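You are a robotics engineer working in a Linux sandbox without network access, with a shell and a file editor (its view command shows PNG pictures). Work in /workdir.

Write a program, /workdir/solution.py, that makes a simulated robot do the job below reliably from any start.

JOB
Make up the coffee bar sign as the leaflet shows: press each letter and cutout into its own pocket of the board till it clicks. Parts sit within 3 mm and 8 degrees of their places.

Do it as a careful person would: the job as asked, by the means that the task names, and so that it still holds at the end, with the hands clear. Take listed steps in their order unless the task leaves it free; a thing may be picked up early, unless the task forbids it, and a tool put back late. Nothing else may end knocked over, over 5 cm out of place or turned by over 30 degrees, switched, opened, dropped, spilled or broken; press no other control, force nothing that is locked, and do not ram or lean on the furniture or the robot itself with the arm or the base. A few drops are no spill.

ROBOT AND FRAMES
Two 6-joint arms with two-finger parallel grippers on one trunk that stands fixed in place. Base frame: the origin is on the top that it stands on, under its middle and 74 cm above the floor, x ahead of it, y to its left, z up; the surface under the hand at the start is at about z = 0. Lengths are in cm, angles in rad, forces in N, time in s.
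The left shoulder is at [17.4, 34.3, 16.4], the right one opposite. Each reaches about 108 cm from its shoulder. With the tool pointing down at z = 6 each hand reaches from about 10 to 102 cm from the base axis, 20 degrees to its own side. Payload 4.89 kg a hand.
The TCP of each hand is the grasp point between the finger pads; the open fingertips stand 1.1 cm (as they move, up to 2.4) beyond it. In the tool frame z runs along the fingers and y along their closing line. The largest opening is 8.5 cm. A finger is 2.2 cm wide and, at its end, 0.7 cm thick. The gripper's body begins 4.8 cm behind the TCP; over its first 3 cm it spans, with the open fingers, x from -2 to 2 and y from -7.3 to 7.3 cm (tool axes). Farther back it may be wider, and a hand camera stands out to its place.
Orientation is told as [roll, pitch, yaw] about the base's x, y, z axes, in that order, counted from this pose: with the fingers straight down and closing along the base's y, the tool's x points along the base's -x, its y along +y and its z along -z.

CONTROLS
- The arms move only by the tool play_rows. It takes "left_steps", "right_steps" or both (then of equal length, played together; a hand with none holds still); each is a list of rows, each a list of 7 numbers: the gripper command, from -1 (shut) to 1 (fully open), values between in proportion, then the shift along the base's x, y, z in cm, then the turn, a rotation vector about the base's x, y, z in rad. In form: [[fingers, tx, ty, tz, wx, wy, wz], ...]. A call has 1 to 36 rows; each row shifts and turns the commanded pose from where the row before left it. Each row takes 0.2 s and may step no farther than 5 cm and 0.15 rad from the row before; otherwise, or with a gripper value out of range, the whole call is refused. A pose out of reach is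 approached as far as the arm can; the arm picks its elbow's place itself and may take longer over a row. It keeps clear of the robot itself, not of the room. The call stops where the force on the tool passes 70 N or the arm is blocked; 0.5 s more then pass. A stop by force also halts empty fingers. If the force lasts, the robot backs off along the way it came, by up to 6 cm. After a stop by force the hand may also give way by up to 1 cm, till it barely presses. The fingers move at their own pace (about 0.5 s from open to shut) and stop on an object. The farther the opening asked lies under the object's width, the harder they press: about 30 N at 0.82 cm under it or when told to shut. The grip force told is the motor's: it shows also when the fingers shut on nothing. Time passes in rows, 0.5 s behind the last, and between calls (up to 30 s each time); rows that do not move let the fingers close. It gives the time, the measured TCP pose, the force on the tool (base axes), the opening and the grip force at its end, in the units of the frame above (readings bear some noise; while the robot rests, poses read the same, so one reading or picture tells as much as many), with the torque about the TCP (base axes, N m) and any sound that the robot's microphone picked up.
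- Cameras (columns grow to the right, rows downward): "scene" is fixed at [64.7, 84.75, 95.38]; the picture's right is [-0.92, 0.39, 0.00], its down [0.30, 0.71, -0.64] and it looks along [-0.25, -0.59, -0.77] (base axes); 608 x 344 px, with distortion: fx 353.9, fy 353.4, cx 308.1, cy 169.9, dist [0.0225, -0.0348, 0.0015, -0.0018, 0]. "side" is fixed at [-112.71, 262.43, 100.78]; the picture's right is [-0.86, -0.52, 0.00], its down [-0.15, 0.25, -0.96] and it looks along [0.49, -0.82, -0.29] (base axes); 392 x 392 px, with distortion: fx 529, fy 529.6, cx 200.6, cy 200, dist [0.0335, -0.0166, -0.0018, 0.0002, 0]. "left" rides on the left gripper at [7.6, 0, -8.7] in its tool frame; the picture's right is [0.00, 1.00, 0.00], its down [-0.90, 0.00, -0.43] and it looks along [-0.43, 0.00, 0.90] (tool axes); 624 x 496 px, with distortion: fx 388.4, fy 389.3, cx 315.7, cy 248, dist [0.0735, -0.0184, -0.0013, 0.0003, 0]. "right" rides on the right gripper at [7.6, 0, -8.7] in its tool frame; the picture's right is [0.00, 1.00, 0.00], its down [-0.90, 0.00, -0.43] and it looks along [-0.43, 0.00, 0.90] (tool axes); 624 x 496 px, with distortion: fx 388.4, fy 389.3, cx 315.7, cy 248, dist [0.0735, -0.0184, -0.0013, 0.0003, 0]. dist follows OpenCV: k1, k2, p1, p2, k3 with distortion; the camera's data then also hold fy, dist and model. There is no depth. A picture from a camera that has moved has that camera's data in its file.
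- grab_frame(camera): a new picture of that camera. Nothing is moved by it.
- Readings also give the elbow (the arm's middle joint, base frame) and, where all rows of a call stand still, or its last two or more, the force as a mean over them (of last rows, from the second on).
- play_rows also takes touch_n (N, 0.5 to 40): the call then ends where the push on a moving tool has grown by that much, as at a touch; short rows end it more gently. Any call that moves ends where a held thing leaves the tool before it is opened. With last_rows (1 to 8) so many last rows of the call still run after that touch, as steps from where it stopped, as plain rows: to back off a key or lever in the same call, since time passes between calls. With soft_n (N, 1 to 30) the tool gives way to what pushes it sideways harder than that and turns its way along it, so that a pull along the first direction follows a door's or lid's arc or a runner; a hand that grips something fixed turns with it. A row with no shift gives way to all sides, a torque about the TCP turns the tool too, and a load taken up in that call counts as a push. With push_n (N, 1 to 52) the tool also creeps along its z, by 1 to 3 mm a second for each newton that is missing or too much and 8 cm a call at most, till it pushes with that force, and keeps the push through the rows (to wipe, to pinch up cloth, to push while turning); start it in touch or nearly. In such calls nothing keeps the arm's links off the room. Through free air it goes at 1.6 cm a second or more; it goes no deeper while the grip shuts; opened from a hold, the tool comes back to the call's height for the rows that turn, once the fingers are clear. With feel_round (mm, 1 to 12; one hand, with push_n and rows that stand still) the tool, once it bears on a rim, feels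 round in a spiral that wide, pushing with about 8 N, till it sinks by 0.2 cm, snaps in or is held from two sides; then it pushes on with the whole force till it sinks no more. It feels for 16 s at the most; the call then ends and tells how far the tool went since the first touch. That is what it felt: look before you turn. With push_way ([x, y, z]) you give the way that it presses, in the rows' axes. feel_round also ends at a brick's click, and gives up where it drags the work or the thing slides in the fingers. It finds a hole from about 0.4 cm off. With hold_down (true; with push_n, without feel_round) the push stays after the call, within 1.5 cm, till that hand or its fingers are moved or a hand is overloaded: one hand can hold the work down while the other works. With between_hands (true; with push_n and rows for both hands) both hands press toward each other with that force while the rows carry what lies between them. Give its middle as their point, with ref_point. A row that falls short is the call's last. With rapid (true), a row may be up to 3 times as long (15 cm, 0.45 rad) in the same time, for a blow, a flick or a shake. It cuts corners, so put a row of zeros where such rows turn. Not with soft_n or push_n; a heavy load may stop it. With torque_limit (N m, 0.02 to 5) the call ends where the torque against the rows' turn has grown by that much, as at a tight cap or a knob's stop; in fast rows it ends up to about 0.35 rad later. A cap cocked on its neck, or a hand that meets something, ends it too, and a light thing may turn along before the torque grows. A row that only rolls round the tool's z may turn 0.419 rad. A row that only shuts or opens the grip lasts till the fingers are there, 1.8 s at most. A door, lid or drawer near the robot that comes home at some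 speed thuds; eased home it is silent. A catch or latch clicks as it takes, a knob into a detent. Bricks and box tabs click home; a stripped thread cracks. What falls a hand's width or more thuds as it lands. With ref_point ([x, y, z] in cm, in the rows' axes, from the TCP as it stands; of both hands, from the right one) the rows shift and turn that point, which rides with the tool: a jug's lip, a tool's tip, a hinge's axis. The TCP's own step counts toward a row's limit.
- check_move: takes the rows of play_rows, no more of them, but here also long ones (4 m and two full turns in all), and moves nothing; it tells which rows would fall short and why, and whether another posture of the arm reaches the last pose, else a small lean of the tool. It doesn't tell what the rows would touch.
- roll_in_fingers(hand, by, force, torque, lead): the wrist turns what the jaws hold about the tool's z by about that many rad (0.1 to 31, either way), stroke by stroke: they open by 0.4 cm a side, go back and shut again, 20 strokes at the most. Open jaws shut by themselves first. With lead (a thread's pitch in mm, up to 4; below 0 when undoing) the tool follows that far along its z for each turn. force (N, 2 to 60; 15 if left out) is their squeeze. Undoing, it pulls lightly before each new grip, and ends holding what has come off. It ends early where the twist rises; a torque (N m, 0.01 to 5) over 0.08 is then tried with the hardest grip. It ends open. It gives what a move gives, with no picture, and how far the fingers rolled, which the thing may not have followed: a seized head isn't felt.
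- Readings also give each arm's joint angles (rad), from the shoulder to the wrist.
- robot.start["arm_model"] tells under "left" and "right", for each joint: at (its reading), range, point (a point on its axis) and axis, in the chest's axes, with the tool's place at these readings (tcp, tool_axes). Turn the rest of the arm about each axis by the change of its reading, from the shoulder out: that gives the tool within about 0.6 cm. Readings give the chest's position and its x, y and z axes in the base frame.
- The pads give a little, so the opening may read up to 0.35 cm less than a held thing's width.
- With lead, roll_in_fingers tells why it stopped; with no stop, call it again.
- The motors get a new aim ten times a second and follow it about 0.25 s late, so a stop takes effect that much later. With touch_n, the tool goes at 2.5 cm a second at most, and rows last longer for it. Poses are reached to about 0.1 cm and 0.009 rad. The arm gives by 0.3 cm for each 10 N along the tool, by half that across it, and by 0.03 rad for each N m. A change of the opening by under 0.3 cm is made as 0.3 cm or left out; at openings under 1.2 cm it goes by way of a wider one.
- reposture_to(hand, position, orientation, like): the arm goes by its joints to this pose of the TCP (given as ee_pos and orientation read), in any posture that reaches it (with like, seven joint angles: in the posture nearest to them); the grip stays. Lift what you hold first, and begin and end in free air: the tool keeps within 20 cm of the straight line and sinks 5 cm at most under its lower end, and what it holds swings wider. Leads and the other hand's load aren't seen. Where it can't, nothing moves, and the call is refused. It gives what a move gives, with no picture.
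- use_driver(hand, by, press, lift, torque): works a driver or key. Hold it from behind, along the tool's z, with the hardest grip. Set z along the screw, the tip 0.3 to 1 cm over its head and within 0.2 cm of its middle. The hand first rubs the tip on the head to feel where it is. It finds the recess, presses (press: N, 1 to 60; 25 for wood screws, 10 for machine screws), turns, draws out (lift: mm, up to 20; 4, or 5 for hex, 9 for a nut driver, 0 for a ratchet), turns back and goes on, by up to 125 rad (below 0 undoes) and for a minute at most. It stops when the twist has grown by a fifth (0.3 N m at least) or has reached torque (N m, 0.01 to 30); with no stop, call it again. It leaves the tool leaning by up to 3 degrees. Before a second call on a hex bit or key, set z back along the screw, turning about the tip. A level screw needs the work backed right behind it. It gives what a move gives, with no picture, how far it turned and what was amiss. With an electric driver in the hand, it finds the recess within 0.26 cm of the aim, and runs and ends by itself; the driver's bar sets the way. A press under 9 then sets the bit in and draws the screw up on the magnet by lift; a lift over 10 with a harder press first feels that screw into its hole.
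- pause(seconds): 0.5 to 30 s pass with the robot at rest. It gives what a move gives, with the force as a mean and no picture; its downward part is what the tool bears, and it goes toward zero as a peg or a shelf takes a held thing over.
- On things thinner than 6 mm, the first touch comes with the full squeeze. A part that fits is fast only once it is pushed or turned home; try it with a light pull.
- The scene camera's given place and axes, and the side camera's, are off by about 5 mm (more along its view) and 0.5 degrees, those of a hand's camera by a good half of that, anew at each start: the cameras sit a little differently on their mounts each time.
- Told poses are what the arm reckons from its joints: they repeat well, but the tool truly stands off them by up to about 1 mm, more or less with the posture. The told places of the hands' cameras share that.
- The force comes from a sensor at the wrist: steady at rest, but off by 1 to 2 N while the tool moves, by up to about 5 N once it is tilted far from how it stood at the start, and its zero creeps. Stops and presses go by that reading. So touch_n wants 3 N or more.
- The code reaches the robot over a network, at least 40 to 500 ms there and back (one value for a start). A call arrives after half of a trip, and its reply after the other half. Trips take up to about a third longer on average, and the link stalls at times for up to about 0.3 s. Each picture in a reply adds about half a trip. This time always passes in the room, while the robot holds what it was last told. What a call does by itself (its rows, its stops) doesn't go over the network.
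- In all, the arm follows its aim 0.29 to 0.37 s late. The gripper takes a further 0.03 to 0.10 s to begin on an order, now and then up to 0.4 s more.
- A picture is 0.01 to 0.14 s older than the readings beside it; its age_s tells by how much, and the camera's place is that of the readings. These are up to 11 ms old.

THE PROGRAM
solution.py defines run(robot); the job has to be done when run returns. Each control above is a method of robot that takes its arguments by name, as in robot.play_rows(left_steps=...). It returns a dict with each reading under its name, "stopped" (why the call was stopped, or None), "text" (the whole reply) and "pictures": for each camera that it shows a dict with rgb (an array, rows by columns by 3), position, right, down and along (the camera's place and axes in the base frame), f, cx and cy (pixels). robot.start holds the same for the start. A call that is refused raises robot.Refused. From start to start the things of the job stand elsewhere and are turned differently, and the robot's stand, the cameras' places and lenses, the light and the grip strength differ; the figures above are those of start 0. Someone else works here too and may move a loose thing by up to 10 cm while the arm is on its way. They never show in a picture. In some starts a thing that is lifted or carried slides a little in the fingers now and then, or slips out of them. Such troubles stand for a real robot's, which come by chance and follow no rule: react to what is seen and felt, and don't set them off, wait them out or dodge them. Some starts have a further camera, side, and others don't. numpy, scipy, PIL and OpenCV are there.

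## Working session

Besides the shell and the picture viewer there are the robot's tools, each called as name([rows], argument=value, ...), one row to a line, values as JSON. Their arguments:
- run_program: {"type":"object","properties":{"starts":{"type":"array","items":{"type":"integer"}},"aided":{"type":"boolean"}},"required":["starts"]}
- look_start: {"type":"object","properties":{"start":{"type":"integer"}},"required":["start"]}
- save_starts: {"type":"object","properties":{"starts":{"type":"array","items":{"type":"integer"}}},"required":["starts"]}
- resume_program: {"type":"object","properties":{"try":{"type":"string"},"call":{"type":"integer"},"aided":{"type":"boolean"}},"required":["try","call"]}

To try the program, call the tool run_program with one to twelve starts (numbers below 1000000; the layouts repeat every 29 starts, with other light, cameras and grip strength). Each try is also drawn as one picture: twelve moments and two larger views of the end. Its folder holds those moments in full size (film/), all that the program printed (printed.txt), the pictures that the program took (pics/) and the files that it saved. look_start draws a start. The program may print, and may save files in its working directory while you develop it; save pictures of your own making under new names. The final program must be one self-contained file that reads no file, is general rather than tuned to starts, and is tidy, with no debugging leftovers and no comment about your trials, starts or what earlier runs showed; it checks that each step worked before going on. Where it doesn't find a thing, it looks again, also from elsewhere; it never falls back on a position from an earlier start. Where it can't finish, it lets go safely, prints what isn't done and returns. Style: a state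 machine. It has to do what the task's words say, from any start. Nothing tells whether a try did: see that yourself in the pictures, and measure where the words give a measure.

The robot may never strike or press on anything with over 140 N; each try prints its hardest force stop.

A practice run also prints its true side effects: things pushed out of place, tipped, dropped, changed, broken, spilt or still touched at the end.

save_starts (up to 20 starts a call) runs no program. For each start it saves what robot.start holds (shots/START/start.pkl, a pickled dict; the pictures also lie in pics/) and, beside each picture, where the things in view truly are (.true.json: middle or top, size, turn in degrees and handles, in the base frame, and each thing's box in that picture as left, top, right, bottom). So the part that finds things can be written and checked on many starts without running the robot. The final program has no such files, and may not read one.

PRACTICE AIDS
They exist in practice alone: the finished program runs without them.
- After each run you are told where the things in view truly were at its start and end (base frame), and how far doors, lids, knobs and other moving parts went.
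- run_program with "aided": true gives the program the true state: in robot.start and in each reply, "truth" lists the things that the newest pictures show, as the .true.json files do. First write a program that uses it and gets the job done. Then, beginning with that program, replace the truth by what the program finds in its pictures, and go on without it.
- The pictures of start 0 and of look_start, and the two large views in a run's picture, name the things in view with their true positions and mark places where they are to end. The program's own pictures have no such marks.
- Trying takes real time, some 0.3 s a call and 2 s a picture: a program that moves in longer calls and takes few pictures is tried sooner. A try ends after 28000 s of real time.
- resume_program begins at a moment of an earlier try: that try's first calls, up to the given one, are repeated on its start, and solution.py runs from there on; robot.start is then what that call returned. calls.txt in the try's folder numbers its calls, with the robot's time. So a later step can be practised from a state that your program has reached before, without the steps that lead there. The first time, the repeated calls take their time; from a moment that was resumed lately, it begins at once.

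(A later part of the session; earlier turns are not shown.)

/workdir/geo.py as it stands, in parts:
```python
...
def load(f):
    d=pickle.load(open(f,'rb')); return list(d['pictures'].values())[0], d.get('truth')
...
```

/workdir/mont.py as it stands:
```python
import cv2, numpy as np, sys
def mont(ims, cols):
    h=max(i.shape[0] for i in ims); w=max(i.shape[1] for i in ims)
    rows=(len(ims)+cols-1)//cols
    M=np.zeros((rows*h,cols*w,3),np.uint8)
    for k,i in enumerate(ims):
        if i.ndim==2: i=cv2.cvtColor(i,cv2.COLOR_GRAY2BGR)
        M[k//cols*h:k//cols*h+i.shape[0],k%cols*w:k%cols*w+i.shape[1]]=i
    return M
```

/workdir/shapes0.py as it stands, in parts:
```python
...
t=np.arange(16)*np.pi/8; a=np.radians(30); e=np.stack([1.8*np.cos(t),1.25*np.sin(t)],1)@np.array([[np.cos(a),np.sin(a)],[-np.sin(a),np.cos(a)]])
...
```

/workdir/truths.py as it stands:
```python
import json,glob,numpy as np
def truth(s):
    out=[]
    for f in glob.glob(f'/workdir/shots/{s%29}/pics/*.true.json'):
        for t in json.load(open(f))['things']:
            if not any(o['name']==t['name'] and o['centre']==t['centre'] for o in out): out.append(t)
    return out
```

```bash
cd /workdir; cut -c1-420 runs/006_start3/printed.txt | head -100
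```

```text
go left [45 50 34] -> [44.96, 49.95, 34.06] [-0.004, 0.0, 0.0] F [0.7, -0.3, 0.1] op 8.51 0.0 t 2.8 None []
go right [ 45.5 -25.8   7. ] -> [45.51, -25.77, 6.98] [-0.002, -0.003, -1.183] F [0.1, 0.1, 0.3] op 6.0 0.1 t 5.6 None []
go right [ 43.  -29.6   7. ] -> [42.94, -29.58, 6.97] [0.007, 0.007, -1.14] F [0.1, 0.2, 0.2] op 6.0 0.0 t 7.0 None []
go right [ 41.3 -32.1   7. ] -> [41.42, -32.1, 7.0] [-0.007, -0.004, -1.15] F [0.3, 0.4, -0.3] op 6.0 0.2 t 8.4 None []
go right [ 41.3 -32.1   3.1] -> [41.23, -32.09, 3.11] [0.002, 0.002, -1.15] F [0.3, 0.3, 0.1] op 6.0 0.0 t 9.7 None []
close 11.6 [41.22, -32.09, 3.11] [0.002, 0.0, -1.15] F [0.0, 0.4, 0.1] T [-0.06, -0.01, 0.0] op 4.81 26.3 [] []
go right [ 41.3 -32.1   7. ] -> [41.3, -32.1, 7.0] [0.0, 0.002, -1.15] F [0.3, 0.3, -0.6] op 4.81 26.1 t 12.8 None []
    [([41.3, -32.2, 4.8], -66.0, 0, [3.9, 5.8]), ([36.0, 0.0, 0.9], -90.0, 0, [0.0, 1.8])]
go right [35.6 11.5  7. ] -> [35.51, 11.44, 6.94] [0.002, -0.003, -1.573] F [-0.2, -0.1, -0.4] op 4.81 26.1 t 16.0 None []
go right [35.6 11.5  5.3] -> [35.64, 11.48, 5.35] [0.0, 0.002, -1.572] F [0.1, 0.1, 0.3] op 4.81 27.2 t 17.2 None []
    [([35.7, 11.3, 3.2], -90.0, 0, [2.2, 4.2]), ([36.0, 0.0, 0.9], -90.0, 0, [0.0, 1.8])]
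down 19.6 [35.63, 11.52, 4.9] [0.0, 0.002, -1.572] F [0.0, 0.5, 0.3] T [0.0, -0.02, 0.02] op 4.81 27.0 ['stopped in row 8 (right hand): the force on the tool changed by as much as was asked; the commanded pose now l'] []
    [([35.7, 11.3, 2.7], -90.0, 0, [1.8, 3.7]), ([36.0, 0.0, 0.9], -90.0, 0, [0.0, 1.8])]
press 20.6 [35.62, 11.53, 4.89] [0.0, 0.002, -1.572] F [-0.5, 0.5, 2.4] T [-0.01, -0.03, 0.02] op 4.81 26.8 [] []
    [([35.7, 11.4, 2.7], -90.0, 0, [1.8, 3.7]), ([36.0, 0.0, 0.9], -90.0, 0, [0.0, 1.8])]
press 21.7 [35.61, 11.55, 4.87] [0.0, 0.002, -1.572] F [-1.1, 0.3, 4.8] T [-0.06, -0.04, 0.0] op 4.81 27.4 [] []
    [([35.7, 11.4, 2.7], -90.0, 0, [1.7, 3.7]), ([36.0, 0.0, 0.9], -90.0, 0, [0.0, 1.8])]
press 22.7 [35.62, 11.55, 4.86] [0.0, 0.002, -1.572] F [-4.5, 1.8, 10.2] T [-0.11, -0.02, -0.02] op 4.81 26.4 [] []
    [([35.7, 11.4, 2.7], -90.0, 0, [1.7, 3.7]), ([36.0, 0.0, 0.9], -90.0, 0, [0.0, 1.8])]
press 23.8 [35.62, 11.55, 4.86] [0.0, 0.002, -1.572] F [-2.1, 1.4, 11.7] T [-0.15, 0.0, -0.01] op 4.81 26.9 [] []
    [([35.7, 11.4, 2.7], -90.0, 0, [1.7, 3.6]), ([36.0, 0.0, 0.9], -90.0, 0, [0.0, 1.8])]
press 24.8 [35.66, 11.6, 4.73] [0.002, 0.003, -1.572] F [-5.7, 3.1, 13.1] T [-0.19, -0.1, -0.02] op 4.81 26.7 [] []
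    [([35.7, 11.4, 2.6], -90.0, 1, [1.6, 3.6]), ([36.0, 0.0, 0.9], -90.0, 0, [0.0, 1.8])]
press 25.8 [35.7, 11.55, 4.34] [-0.002, 0.01, -1.573] F [-2.1, 0.9, 9.8] T [0.13, 0.13, -0.01] op 4.81 26.8 ['heard: snap'] [('heard', 'snap')]
    [([35.7, 11.4, 2.3], -90.0, 0, [1.3, 3.2]), ([36.1, -0.1, 0.9], -90.0, 0, [0.0, 1.8])]
press 26.8 [35.7, 11.55, 4.34] [-0.002, 0.01, -1.573] F [-2.5, 0.2, 12.1] T [0.11, 0.15, -0.02] op 4.81 26.9 [] []
    [([35.7, 11.4, 2.3], -90.0, 0, [1.3, 3.2]), ([36.1, -0.1, 0.9], -90.0, 0, [0.0, 1.8])]
press 27.9 [35.71, 11.55, 4.34] [-0.002, 0.009, -1.571] F [-3.4, -0.9, 17.0] T [0.07, 0.16, 0.02] op 4.81 26.5 [] []
    [([35.7, 11.4, 2.3], -90.0, 0, [1.3, 3.2]), ([36.1, -0.1, 0.9], -90.0, 0, [0.0, 1.8])]
press 28.9 [35.71, 11.55, 4.34] [-0.002, 0.009, -1.571] F [-3.8, -1.5, 19.3] T [0.02, 0.17, 0.04] op 4.81 26.9 [] []
    [([35.7, 11.4, 2.3], -90.0, 0, [1.3, 3.2]), ([36.1, -0.1, 0.9], -90.0, 0, [0.0, 1.8])]
open 30.7 [35.71, 11.54, 4.33] [-0.003, 0.01, -1.571] F [0.4, 0.1, 0.3] T [-0.01, 0.04, 0.01] op 6.0 0.0 [] []
    [([35.7, 11.4, 2.3], -90.0, 0, [1.3, 3.2]), ([36.1, -0.1, 0.9], -90.0, 0, [0.0, 1.8])]
go right [35.6 11.5  9. ] -> [35.55, 11.39, 8.18] [-0.003, -0.007, -1.571] F [0.2, 0.4, -0.4] op 6.0 0.1 t 31.9 None []
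    [([35.7, 11.4, 2.3], -90.0, 0, [1.3, 3.2]), ([36.1, -0.1, 0.9], -90.0, 0, [0.0, 1.8])]
go right [ 57.  -30.5   7. ] -> [56.98, -30.43, 7.09] [0.005, -0.004, 0.12] F [-0.3, 0.4, -0.1] op 6.0 0.1 t 35.8 None []
go right [ 57.  -30.5   3.1] -> [57.0, -30.49, 3.08] [0.002, 0.0, 0.119] F [-0.2, 0.0, 0.4] op 6.0 0.1 t 37.0 None []
close 38.9 [56.98, -30.48, 3.11] [-0.002, 0.0, 0.122] F [0.2, 0.4, 0.3] T [-0.05, 0.01, 0.01] op 4.81 27.0 [] []
go right [ 57.  -30.5   7. ] -> [57.06, -30.48, 7.03] [-0.003, 0.0, 0.122] F [-0.2, 0.3, -0.8] op 4.81 27.3 t 40.1 None []
    [([57.1, -30.5, 4.9], 7.0, 0, [3.9, 5.8]), ([36.1, -0.1, 0.9], -90.0, 0, [0.0, 1.8])]
go right [35.95  2.2   7.  ] -> [35.88, 2.14, 7.0] [0.007, 0.003, -1.571] F [0.0, 0.1, -0.5] op 4.81 26.8 t 43.9 None []
go right [35.95  2.2   5.3 ] -> [36.03, 2.15, 5.29] [-0.005, -0.004, -1.569] F [0.0, 0.5, -0.1] op 4.81 26.9 t 45.1 None []
    [([36.0, 2.1, 3.2], -90.0, 0, [2.2, 4.1]), ([36.1, -0.1, 0.9], -90.0, 0, [0.0, 1.8])]
down 47.5 [36.02, 2.17, 4.91] [-0.004, -0.004, -1.569] F [-0.2, 0.2, 0.4] T [-0.02, -0.05, 0.01] op 4.81 26.8 ['stopped in row 7 (right hand): the force on the tool changed by as much as was asked; the commanded pose now l'] []
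    [([36.0, 2.1, 2.8], -90.0, 0, [1.8, 3.7]), ([36.1, -0.1, 0.9], -90.0, 0, [0.0, 1.8])]
feel 53.3 [35.68, 2.3, 4.37] [-0.002, -0.002, -1.571] F [0.4, 0.6, 1.5] T [0.0, -0.12, -0.01] op 4.81 26.7 ['the right tool went since the first touch: [-0.34, 0.12, -0.54]', 'heard: snap', 'stopped in row 1 (right hand): it sank and bears again, or is held from two sides; the commanded pose is now t'] [('the right tool went since the first touch', [-0.34, 0.12, -0.54]), ('heard', 'snap')]
    [([35.7, 2.2, 2.3], -90.0, 0, [1.3, 3.2]), ([36.1, -0.1, 0.9], -90.0, 0, [0.0, 1.8])]
open 55.1 [35.68, 2.3, 4.36] [-0.002, -0.002, -1.571] F [-0.2, 0.6, 0.4] T [-0.07, -0.04, -0.01] op 5.91 0.1 [] []
    [([35.7, 2.2, 2.3], -90.0, 0, [1.3, 3.2]), ([36.1, -0.1, 0.9], -90.0, 0, [0.0, 1.8])]
go right [35.95  2.2   9.  ] -> [35.96, 2.16, 8.99] [-0.002, 0.0, -1.571] F [-0.1, 0.1, -0.8] op 5.91 0.2 t 56.3 None []
    [([35.7, 2.2, 2.3], -90.0, 0, [1.3, 3.2]), ([36.1, -0.1, 0.9], -90.0, 0, [0.0, 1.8])]
go right [ 36.1 -26.3   7. ] -> [36.12, -26.24, 6.96] [0.003, 0.005, -1.185] F [-0.3, 0.4, 0.0] op 5.91 0.1 t 58.9 None []
go right [ 36.1 -26.3   3.1] -> [36.13, -26.38, 3.21] [-0.004, -0.007, -1.185] F [0.2, 0.1, 0.1] op 5.91 0.2 t 60.2 None []
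close 62.1 [36.12, -26.38, 3.14] [-0.004, -0.007, -1.185] F [0.3, 0.2, -0.1] T [-0.02, 0.05, 0.0] op 4.81 27.0 [] []
go right [ 36.1 -26.3   7. ] -> [36.1, -26.21, 6.97] [0.002, 0.002, -1.185] F [-0.2, -0.3, -0.4] op 4.81 26.9 t 63.3 None []
    [([36.0, -26.1, 4.8], 112.0, 1, [3.8, 5.8]), ([36.1, -0.1, 0.9], -90.0, 0, [0.0, 1.8])]
go right [43.42  6.8   7.  ] -> [43.36, 6.75, 7.01] [0.0, -0.002, -1.573] F [0.2, -0.1, -0.1] op 4.81 26.6 t 66.1 None []
go right [43.42  6.8   5.3 ] -> [43.46, 6.82, 5.32] [0.0, -0.002, -1.573] F [0.1, -0.3, 0.1] op 4.81 27.0 t 67.5 None []
    [([43.4, 6.9, 3.1], 90.0, 0, [2.2, 4.1]), ([36.1, -0.1, 0.9], -90.0, 0, [0.0, 1.8])]
down 69.6 [43.4, 6.8, 4.87] [-0.002, -0.002, -1.573] F [-0.3, -0.3, 0.7] T [-0.03, 0.0, 0.0] op 4.81 26.6 ['stopped in row 7 (right hand): the force on the tool changed by as much as was asked; the commanded pose now l'] []
    [([43.4, 6.9, 2.7], 90.0, 0, [1.7, 3.7]), ([36.1, -0.1, 0.9], -90.0, 0, [0.0, 1.8])]
push 72.4 [43.32, 6.73, 3.94] [0.0, 0.0, -1.573] F [-3.1, -2.6, 26.0] T [-0.2, 0.18, 0.01] op 4.81 26.7 ['heard: snap'] [('heard', 'snap')]
    [([43.3, 6.8, 2.3], 90.0, 1, [1.3, 3.3]), ([36.1, -0.1, 0.9], -90.0, 0, [0.0, 1.8])]
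open 74.3 [43.32, 6.73, 3.93] [0.0, -0.002, -1.573] F [-0.3, 0.4, 0.3] T [-0.04, -0.04, 0.0] op 5.91 0.1 [] []
    [([43.3, 6.8, 2.3], 90.0, 0, [1.3, 3.2]), ([36.1, -0.1, 0.9], -90.0, 0, [0.0, 1.8])]
go right [43.42  6.8   9.  ] -> [43.24, 6.69, 7.96] [0.0, -0.002, -1.573] F [0.0, 0.2, -0.2] op 5.91 0.0 t 75.5 None []
    [([43.3, 6.8, 2.3], 90.0, 0, [1.3, 3.2]), ([36.1, -0.1, 0.9], -90.0, 0, [0.0, 1.8])]
```

save_starts(starts=[29,30,31,32,33,34,35,36,37,38,39,40,41,42,43,44,45,46,47,48])

```text
shots/29: start.pkl, pics/000_scene.true.json, pics/000_right.true.json, pics/000_left.true.json, pics/000_side.true.json
shots/30: start.pkl, pics/000_scene.true.json, pics/000_right.true.json, pics/000_left.true.json, pics/000_side.true.json
shots/31: start.pkl, pics/000_scene.true.json, pics/000_right.true.json, pics/000_left.true.json, pics/000_side.true.json
shots/32: start.pkl, pics/000_scene.true.json, pics/000_right.true.json, pics/000_left.true.json, pics/000_side.true.json
shots/33: start.pkl, pics/000_scene.true.json, pics/000_right.true.json, pics/000_left.true.json, pics/000_side.true.json
shots/34: start.pkl, pics/000_scene.true.json, pics/000_right.true.json, pics/000_left.true.json, pics/000_side.true.json
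shots/35: start.pkl, pics/000_scene.true.json, pics/000_right.true.json, pics/000_left.true.json, pics/000_side.true.json
shots/36: start.pkl, pics/000_scene.true.json, pics/000_right.true.json, pics/000_left.true.json, pics/000_side.true.json
shots/37: start.pkl, pics/000_scene.true.json, pics/000_right.true.json, pics/000_left.true.json, pics/000_side.true.json
shots/38: start.pkl, pics/000_scene.true.json, pics/000_right.true.json, pics/000_left.true.json, pics/000_side.true.json
shots/39: start.pkl, pics/000_scene.true.json, pics/000_right.true.json, pics/000_left.true.json, pics/000_side.true.json
shots/40: start.pkl, pics/000_scene.true.json, pics/000_right.true.json, pics/000_left.true.json, pics/000_side.true.json
shots/41: start.pkl, pics/000_scene.true.json, pics/000_right.true.json, pics/000_left.true.json, pics/000_side.true.json
shots/42: start.pkl, pics/000_scene.true.json, pics/000_right.true.json, pics/000_left.true.json, pics/000_side.true.json
shots/43: start.pkl, pics/000_scene.true.json, pics/000_right.true.json, pics/000_left.true.json, pics/000_side.true.json
shots/44: start.pkl, pics/000_scene.true.json, pics/000_right.true.json, pics/000_left.true.json, pics/000_side.true.json
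shots/45: start.pkl, pics/000_scene.true.json, pics/000_right.true.json, pics/000_left.true.json, pics/000_side.true.json
shots/46: start.pkl, pics/000_scene.true.json, pics/000_right.true.json, pics/000_left.true.json, pics/000_side.true.json
shots/47: start.pkl, pics/000_scene.true.json, pics/000_right.true.json, pics/000_left.true.json, pics/000_side.true.json
shots/48: start.pkl, pics/000_scene.true.json, pics/000_right.true.json, pics/000_left.true.json, pics/000_side.true.json
```

save_starts(starts=[49,50,51,52,53,54,55,56,57,58,59,60,61,62,63,64,65,66,67,68])

```text
shots/49: start.pkl, pics/000_scene.true.json, pics/000_right.true.json, pics/000_left.true.json, pics/000_side.true.json
shots/50: start.pkl, pics/000_scene.true.json, pics/000_right.true.json, pics/000_left.true.json, pics/000_side.true.json
shots/51: start.pkl, pics/000_scene.true.json, pics/000_right.true.json, pics/000_left.true.json, pics/000_side.true.json
shots/52: start.pkl, pics/000_scene.true.json, pics/000_right.true.json, pics/000_left.true.json, pics/000_side.true.json
shots/53: start.pkl, pics/000_scene.true.json, pics/000_right.true.json, pics/000_left.true.json, pics/000_side.true.json
shots/54: start.pkl, pics/000_scene.true.json, pics/000_right.true.json, pics/000_left.true.json, pics/000_side.true.json
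shots/55: start.pkl, pics/000_scene.true.json, pics/000_right.true.json, pics/000_left.true.json, pics/000_side.true.json
shots/56: start.pkl, pics/000_scene.true.json, pics/000_right.true.json, pics/000_left.true.json, pics/000_side.true.json
shots/57: start.pkl, pics/000_scene.true.json, pics/000_right.true.json, pics/000_left.true.json, pics/000_side.true.json
shots/58: start.pkl, pics/000_scene.true.json, pics/000_right.true.json, pics/000_left.true.json, pics/000_side.true.json
shots/59: start.pkl, pics/000_scene.true.json, pics/000_right.true.json, pics/000_left.true.json, pics/000_side.true.json
shots/60: start.pkl, pics/000_scene.true.json, pics/000_right.true.json, pics/000_left.true.json, pics/000_side.true.json
shots/61: start.pkl, pics/000_scene.true.json, pics/000_right.true.json, pics/000_left.true.json, pics/000_side.true.json
shots/62: start.pkl, pics/000_scene.true.json, pics/000_right.true.json, pics/000_left.true.json, pics/000_side.true.json
shots/63: start.pkl, pics/000_scene.true.json, pics/000_right.true.json, pics/000_left.true.json, pics/000_side.true.json
shots/64: start.pkl, pics/000_scene.true.json, pics/000_right.true.json, pics/000_left.true.json, pics/000_side.true.json
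shots/65: start.pkl, pics/000_scene.true.json, pics/000_right.true.json, pics/000_left.true.json, pics/000_side.true.json
shots/66: start.pkl, pics/000_scene.true.json, pics/000_right.true.json, pics/000_left.true.json, pics/000_side.true.json
shots/67: start.pkl, pics/000_scene.true.json, pics/000_right.true.json, pics/000_left.true.json, pics/000_side.true.json
shots/68: start.pkl, pics/000_scene.true.json, pics/000_right.true.json, pics/000_left.true.json, pics/000_side.true.json
```

```bash
cd /workdir; cat > t2.py <<'E'
from geo import *
from shapes0 import *
from truths import truth
from mont import mont
import json
for s in (0,29,58,1,30,59):
    d=pickle.load(open(f'shots/{s}/start.pkl','rb')); print(s,d['left_ee_pos'],d['right_ee_pos'],d['pictures']['scene']['position'],[t['centre'][:2] for t in json.load(open(f'shots/{s}/pics/000_scene.true.json'))['things'][:4]],[(round(p['f']),p['rgb'].shape[:2]) for p in d['pictures'].values()])
ims=[]
for s in range(29,69,1):
    d=pickle.load(open(f'shots/{s}/start.pkl','rb'))
    ims.append(cv2.resize(cv2.rotate(d['pictures']['right' if s%2 else 'left']['rgb'][...,::-1].copy(),cv2.ROTATE_180),None,fx=.42,fy=.42,interpolation=cv2.INTER_AREA))
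cv2.imwrite('v/a.png',mont(ims,7))
E
python3 t2.py
```

```text
0 [47.62, 79.69, 30.91] [54.27, -14.34, 27.94] [64.7  84.75 95.38] [[34.6, 18.8], [15.9, 50.8], [31.5, -9.8], [33.6, -24.5]] [(354, (344, 608)), (388, (496, 624)), (388, (496, 624)), (529, (392, 392))]
29 [34.73, 86.23, 27.91] [55.84, -5.63, 33.39] [ 49.66 104.32  89.02] [[34.6, 18.8], [31.5, -9.8], [33.6, -24.5], [52.4, 52.4]] [(384, (344, 608)), (388, (496, 624)), (388, (496, 624)), (396, (392, 392))]
58 [51.33, 37.77, 32.93] [55.41, -8.77, 26.1] [20.85 96.81 66.49] [[34.6, 18.8], [15.9, 50.8], [31.5, -9.8], [33.6, -24.5]] [(350, (344, 608)), (388, (496, 624)), (388, (496, 624)), (529, (392, 392))]
1 [38.03, 83.74, 25.97] [54.61, -12.97, 30.61] [-9.77  1.19 83.99] [[36.0, 20.0], [40.6, 61.9], [45.4, 1.5], [14.5, -24.9]] [(266, (344, 608)), (388, (496, 624)), (388, (496, 624)), (529, (392, 392))]
30 [54.42, 31.43, 25.56] [53.3, -17.44, 31.55] [ 32.03 -35.61 100.77] [[36.0, 20.0], [40.6, 61.9], [45.4, 1.5], [14.5, -24.9]] [(348, (344, 608)), (388, (496, 624)), (388, (496, 624)), (418, (392, 392))]
59 [37.91, 83.41, 32.39] [63.72, -23.16, 26.42] [-10.08   1.95  83.88] [[36.0, 20.0], [40.6, 61.9], [45.4, 1.5], [14.5, -24.9]] [(266, (344, 608)), (388, (496, 624)), (388, (496, 624)), (476, (392, 392))]
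```

View /workdir/v/a.png

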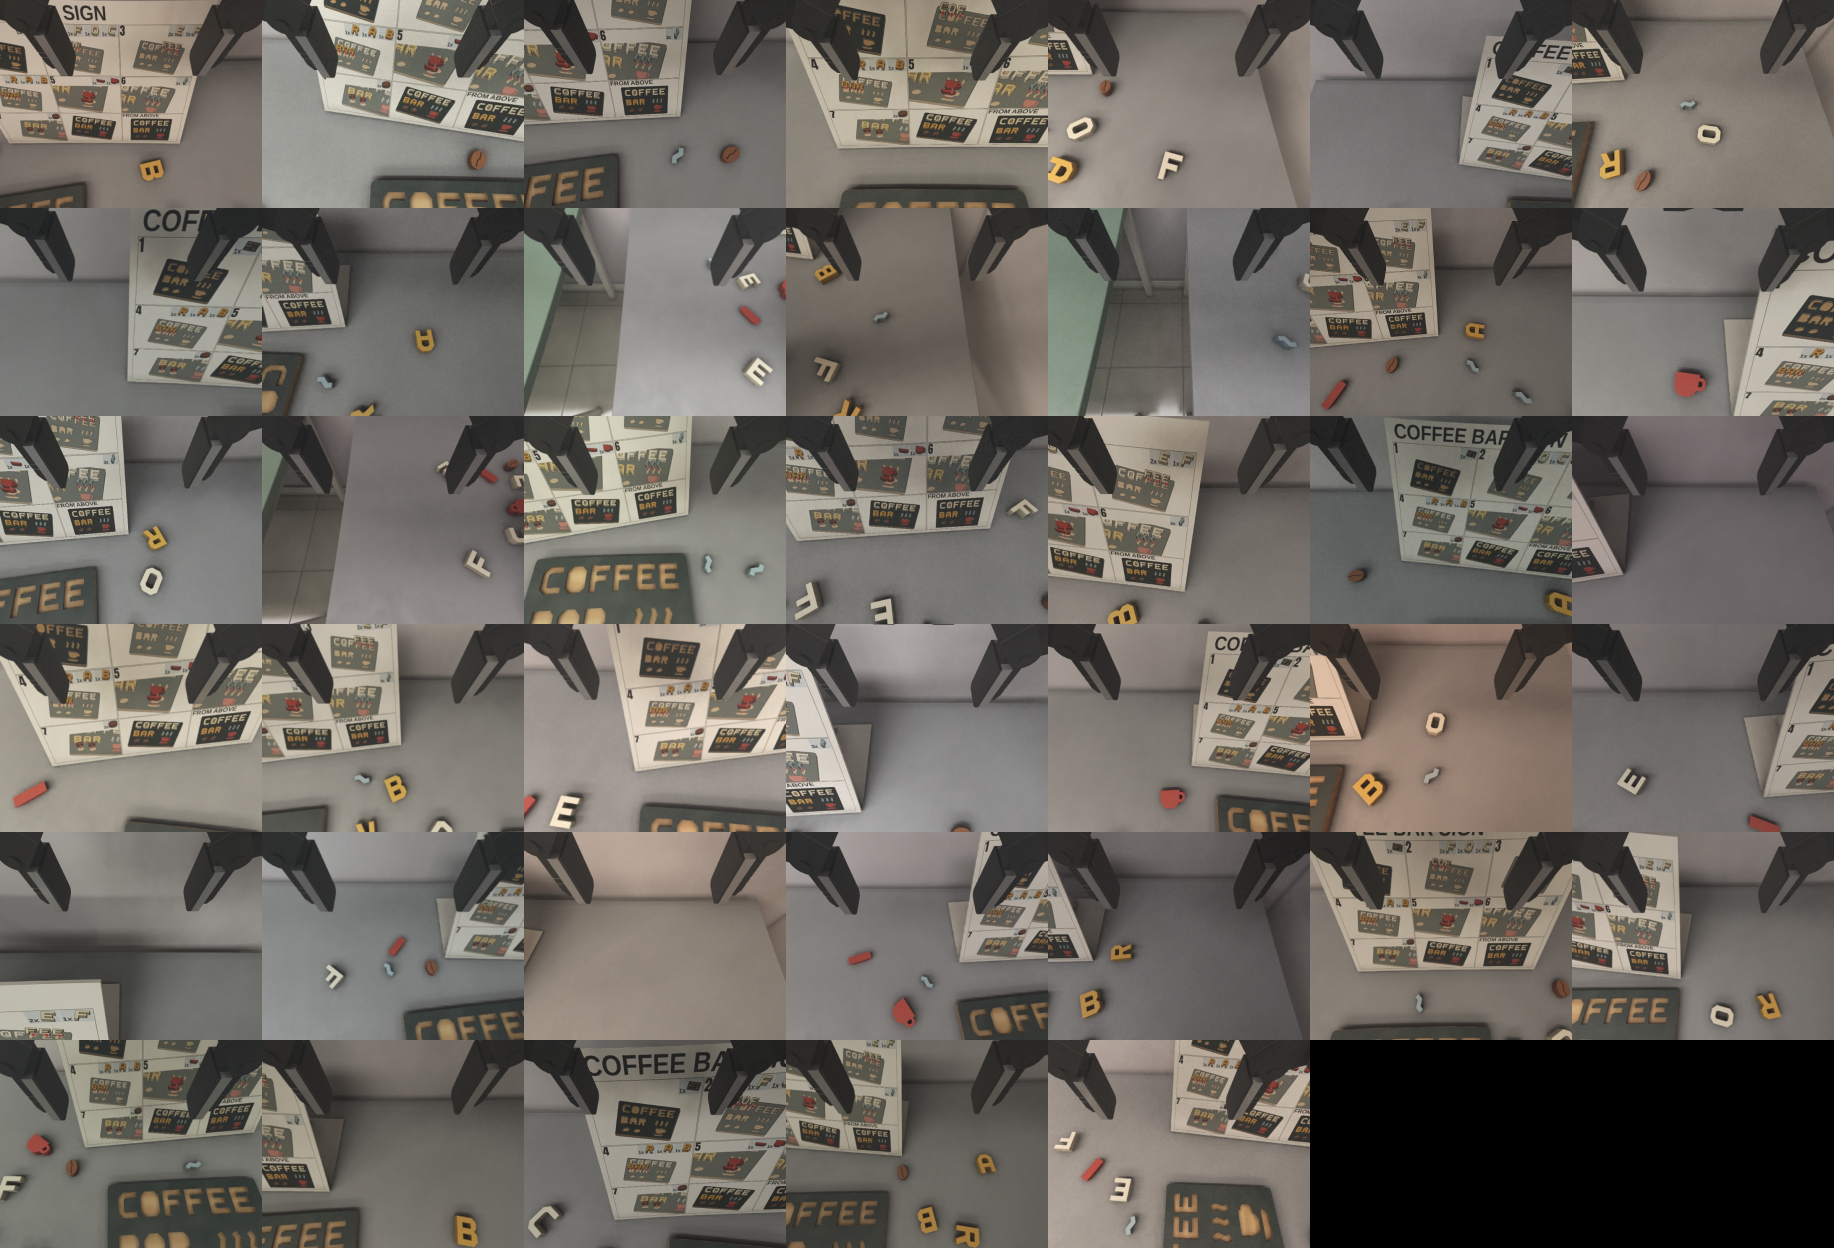

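```bash
cd /workdir; ls; cat geo.py truths.py shapes0.py xlib.py mont.py; cat solution.py
```

```text
ba.pkl
ba.py
geo.py
mont.py
pics
runs
shapes0.py
shots
solution.py
start0
t1.py
t2.py
truths.py
v
xlib.py
import numpy as np, cv2, pickle, glob
from scipy.spatial.transform import Rotation as Rot
def load(f):
    d=pickle.load(open(f,'rb')); return list(d['pictures'].values())[0], d.get('truth')
def axes(p):
    R=np.stack([p['right'],p['down'],p['along']],1).astype(float); u,_,v=np.linalg.svd(R); return u@v
def proj(p,P,dx=None):
    R=axes(p); c=np.array(p['position'],float)
    if dx is not None: c=c+R@dx[:3]; R=R@Rot.from_rotvec(dx[3:6]).as_matrix()
    q=(P-c)@R; x=q[...,0]/q[...,2]; y=q[...,1]/q[...,2]; k1,k2,p1,p2,k3=p['dist']; r=x*x+y*y; s=1+r*(k1+r*(k2+r*k3))
    return np.stack([p['f']*(x*s+2*p1*x*y+p2*(r+2*x*x))+p['cx'], p['fy']*(y*s+p1*(r+2*y*y)+2*p2*x*y)+p['cy']],-1)
def place(xy,pose,z):
    c,s=np.cos(pose[2]),np.sin(pose[2]); xy=np.asarray(xy,float)
    return np.stack([pose[0]+c*xy[...,0]-s*xy[...,1],pose[1]+s*xy[...,0]+c*xy[...,1],np.zeros(xy.shape[:-1])+z],-1)
def rect(p,pose,z,x0,x1,y0,y1,k,dx=None):
    gx,gy=np.meshgrid(x0+(np.arange(int(round((x1-x0)*k)))+.5)/k,y1-(np.arange(int(round((y1-y0)*k)))+.5)/k)
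    uv=proj(p,place(np.stack([gx,gy],-1),pose,z),dx).astype(np.float32)
    return cv2.remap(p['rgb'][...,::-1].copy(),uv[...,0],uv[...,1],cv2.INTER_CUBIC)
def grid(im,x0,x1,y0,y1,k,step=1):
    o=im.copy()
    for x in np.arange(np.ceil(x0),x1,step):
        u=int((x-x0)*k); cv2.line(o,(u,0),(u,o.shape[0]),(255,255,0),1); cv2.putText(im,f'{x:g}',(u+2,12),0,.4,(0,255,255),1)
    for y in np.arange(np.ceil(y0),y1,step):
        v=int((y1-y)*k); cv2.line(o,(0,v),(o.shape[1],v),(255,255,0),1); cv2.putText(im,f'{y:g}',(2,v-2),0,.4,(0,255,255),1)
    return cv2.addWeighted(im,.75,o,.25,0)
import json,glob,numpy as np
def truth(s):
    out=[]
    for f in glob.glob(f'/workdir/shots/{s%29}/pics/*.true.json'):
        for t in json.load(open(f))['things']:
            if not any(o['name']==t['name'] and o['centre']==t['centre'] for o in out): out.append(t)
    return out
import numpy as np
def mir(h): return h+[(x,-y) for x,y in h[::-1]]
S={}
S['C']=[[(-1.8,-1.5),(-.9,-2.4),(1.8,-2.4),(1.8,-1.42),(-.5,-1.42),(-.82,-1.1),(-.82,1.1),(-.5,1.42),(1.8,1.42),(1.8,2.4),(-.9,2.4),(-1.8,1.5)]]
S['O']=[[(-1.8,-1.5),(-.9,-2.4),(.9,-2.4),(1.8,-1.5),(1.8,1.5),(.9,2.4),(-.9,2.4),(-1.8,1.5)],[(-.82,-1.1),(-.82,1.1),(-.5,1.42),(.5,1.42),(.82,1.1),(.82,-1.1),(.5,-1.42),(-.5,-1.42)]]
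S['F']=[[(-1.8,-2.4),(-.82,-2.4),(-.82,-.48),(1.2,-.48),(1.2,.48),(-.82,.48),(-.82,1.42),(1.8,1.42),(1.8,2.4),(-1.8,2.4)]]
S['E']=[[(-1.8,-2.4),(1.8,-2.4),(1.8,-1.42),(-.82,-1.42),(-.82,-.48),(1.2,-.48),(1.2,.48),(-.82,.48),(-.82,1.42),(1.8,1.42),(1.8,2.4),(-1.8,2.4)]]
S['B']=[[(-1.8,-2.4),(1.,-2.4),(1.8,-1.6),(1.8,-.55),(1.3,.05),(1.7,.6),(1.7,1.7),(1.,2.4),(-1.8,2.4)],[(-.82,-1.44),(-.82,-.48),(.75,-.48),(.75,-1.44)],[(-.82,.48),(-.82,1.44),(.75,1.44),(.75,.48)]]
S['A']=[[(-1.8,-2.4),(-.82,-2.4),(-.82,-1.),(.82,-1.),(.82,-2.4),(1.8,-2.4),(1.8,1.4),(.8,2.4),(-.8,2.4),(-1.8,1.4)],[(-.82,0),(-.82,1.05),(-.42,1.44),(.42,1.44),(.82,1.05),(.82,0)]]
S['R']=[[(-1.8,-2.4),(-.82,-2.4),(-.82,-.5),(-.08,-.5),(.72,-2.4),(1.76,-2.4),(.98,-.42),(1.8,.3),(1.8,1.6),(1.,2.4),(-1.8,2.4)],[(-.82,.48),(-.82,1.44),(.85,1.44),(.85,.48)]]
S['cup']=[[(-2.9,1.9),(-2.75,-.4),(-2.25,-1.4),(-1.5,-1.9),(.3,-1.9),(.95,-1.45),(1.25,-.8),(2.3,-.7),(2.9,-.1),(2.9,.85),(2.4,1.4),(1.66,1.4),(1.68,1.9)],[(1.55,-.15),(1.55,.8),(2.1,.8),(2.35,.55),(2.35,.15),(2.1,-.15)]]
S['saucer']=[[(-2.8,.6),(-2.55,-.05),(-1.8,-.6),(1.8,-.6),(2.55,-.05),(2.8,.6)]]
S['steam']=[[(-.78,-.72),(-.17,-1.8),(.55,-1.38),(.18,-.7),(.78,.72),(.17,1.8),(-.55,1.38),(-.18,.7)]]
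t=np.arange(16)*np.pi/8; a=np.radians(30); e=np.stack([1.8*np.cos(t),1.25*np.sin(t)],1)@np.array([[np.cos(a),np.sin(a)],[-np.sin(a),np.cos(a)]])
S['bean']=[[tuple(v) for v in e]]
P=[('C',-11.5,7),('O',-6.9,7),('F',-2.3,7),('F',2.3,7),('E',6.9,7),('E',11.5,7),('B',-11.5,-.5),('A',-6.9,-.5),('R',-2.3,-.5),('cup',8.8,-5.85),('saucer',8.2,-9.15),('steam',5.5,-.1),('steam',8.2,-.1),('steam',10.9,-.1),('bean',-10,-7.35),('bean',-4,-7.35)]
import numpy as np, cv2, pickle, time
from scipy.spatial.transform import Rotation as Rot
R0=np.diag([-1.,1,-1])
def rpy(r,p,y): return Rot.from_euler('xyz',[r,p,y]).as_matrix()@R0
class X:
    def __init__(s,robot):
        s.r=robot; s.last=robot.start; s.g={'left':1.,'right':1.}; s.n=0
    def pose(s,h): return np.array(s.last[h+'_ee_pos'],float), rpy(*s.last[h+'_orientation'])
    def rows(s,h,p,R,g=None,step=4.,astep=.13):
        p0,Rc=s.pose(h); d=np.array(p,float)-p0; w=Rot.from_matrix(R@Rc.T).as_rotvec()
        n=int(max(1,np.ceil(np.linalg.norm(d)/step),np.ceil(np.linalg.norm(w)/astep)))
        if g is not None: s.g[h]=g
        return [[s.g[h],*map(float,d/n),*map(float,w/n)]]*n
    def go(s,h,p,R,g=None,step=4.,**k):
        rows=s.rows(h,p,R,g,step)
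        while rows:
            s.last=s.r.play_rows(**{h+'_steps':rows[:36]},**k); rows=rows[36:]
        L=s.last
        print('go',h,np.round(p,2),'->',L[h+'_ee_pos'],L[h+'_orientation'],'F',L[h+'_force'],'op',L[h+'_opening'],L[h+'_grasp_force'],'t',L['time_s'],L['stopped'],list(L['pictures']))
        return L
    def snap(s,h,name=None):
        L=s.r.grab_frame(camera=h); s.n+=1
        pickle.dump({k:v for k,v in L.items()},open(f'{name or "snap"}_{s.n:03d}.pkl','wb'))
        return L
import cv2, numpy as np, sys
def mont(ims, cols):
    h=max(i.shape[0] for i in ims); w=max(i.shape[1] for i in ims)
    rows=(len(ims)+cols-1)//cols
    M=np.zeros((rows*h,cols*w,3),np.uint8)
    for k,i in enumerate(ims):
        if i.ndim==2: i=cv2.cvtColor(i,cv2.COLOR_GRAY2BGR)
        M[k//cols*h:k//cols*h+i.shape[0],k%cols*w:k%cols*w+i.shape[1]]=i
    return M
import numpy as np, cv2, pickle, time
from scipy.spatial.transform import Rotation as Rot
R0=np.diag([-1.,1,-1])
def rpy(r,p,y): return Rot.from_euler('xyz',[r,p,y]).as_matrix()@R0
class X:
    def __init__(s,robot):
        s.r=robot; s.last=robot.start; s.g={'left':1.,'right':1.}; s.n=0
    def pose(s,h): return np.array(s.last[h+'_ee_pos'],float), rpy(*s.last[h+'_orientation'])
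    def rows(s,h,p,R,g=None,step=4.,astep=.13):
        p0,Rc=s.pose(h); d=np.array(p,float)-p0; w=Rot.from_matrix(R@Rc.T).as_rotvec()
        n=int(max(1,np.ceil(np.linalg.norm(d)/step),np.ceil(np.linalg.norm(w)/astep)))
        if g is not None: s.g[h]=g
        return [[s.g[h],*map(float,d/n),*map(float,w/n)]]*n
    def go(s,h,p,R,g=None,step=4.,**k):
        rows=s.rows(h,p,R,g,step)
        while rows:
            s.last=s.r.play_rows(**{h+'_steps':rows[:36]},**k); rows=rows[36:]
        L=s.last
        print('go',h,np.round(p,2),'->',L[h+'_ee_pos'],L[h+'_orientation'],'F',L[h+'_force'],'op',L[h+'_opening'],L[h+'_grasp_force'],'t',L['time_s'],L['stopped'],list(L['pictures']))
        return L
    def snap(s,h,name=None):
        L=s.r.grab_frame(camera=h); s.n+=1
        pickle.dump({k:v for k,v in L.items()},open(f'{name or "snap"}_{s.n:03d}.pkl','wb'))
        return L
def brief(L,h,tag=''):
    extra=[l[:110] for l in L['text'].split('\n') if not l.startswith(('left_','right_','chest','time_s','left joints','right joints'))]
    print(tag,L['time_s'],L[h+'_ee_pos'],L[h+'_orientation'],'F',L[h+'_force'],'T',L[h+'_ft_torque'],'op',L[h+'_opening'],L[h+'_grasp_force'],extra,[(k,L[k]) for k in L if k not in ('stopped','text','truth','pictures') and not k.startswith(('left','right','chest','time','stopped'))])
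def run(robot):
    x=X(robot); h='right'
    def P(rows,tag='',**k):
        x.last=robot.play_rows(right_steps=rows,**k); brief(x.last,h,tag); return x.last
    def tr(n): return [t for t in x.last['truth'] if n in t['name']][0]
    def show(n): print('   ',[(t['centre'],t['yaw'],t['tilt'],t['foot_top_z']) for t in (tr(n),tr('board'))])
    x.go('left',[45,50,34],rpy(0,0,0))
    for n,(bx,by),off,mode in ((' b ',(-11.5,-.4),0,0),(' r ',(-2.3,-.4),.25,1),(' o ',(-6.9,7.2),.12,2)):
        for i in range(3):
            t=tr(n); c=t['centre']; yaw=(t['yaw']+135)%180-135; flip=np.radians(yaw-t['yaw']); R=rpy(0,0,np.radians(yaw))
            x.go(h,[c[0],c[1],7],R,.4); x.snap(h,'look')
            if tr(n)['centre']==c: break
        x.go(h,[c[0],c[1],3.1],R); 
        P([[-1,0,0,0,0,0,0]],'close'); x.g[h]=-1; x.snap(h,'held')
        x.go(h,[c[0],c[1],7],R); x.snap(h,'held'); show(n)
        R=rpy(0,0,-np.pi/2+(flip if n!=' o ' else 0)); b=tr('board')['centre']; p=[b[0]+by+off,b[1]-bx]
        x.go(h,[*p,7],R); x.snap(h,'hover')
        x.go(h,[*p,5.3],R); x.snap(h,'hover'); show(n)
        P([[-1,0,0,-.1,0,0,0]]*14,'down',touch_n=4); show(n)
        if mode==0:
            for i in range(9):
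                L=P([[-1,0,0,-.15,0,0,0]],'press'); show(n)
                if abs(L['right_force'][2])>35: break
        elif mode==1:
            P([[-1,0,0,0,0,0,0]],'feel',push_n=25,feel_round=4); show(n)
        else:
            P([[-1,0,0,0,0,0,0]]*10,'push',push_n=25,soft_n=2); show(n)
        x.snap(h,'in')
        P([[.4,0,0,0,0,0,0]],'open'); x.g[h]=.4; show(n)
        x.go(h,[*p,9],R); x.snap(h,'done'); show(n)
```

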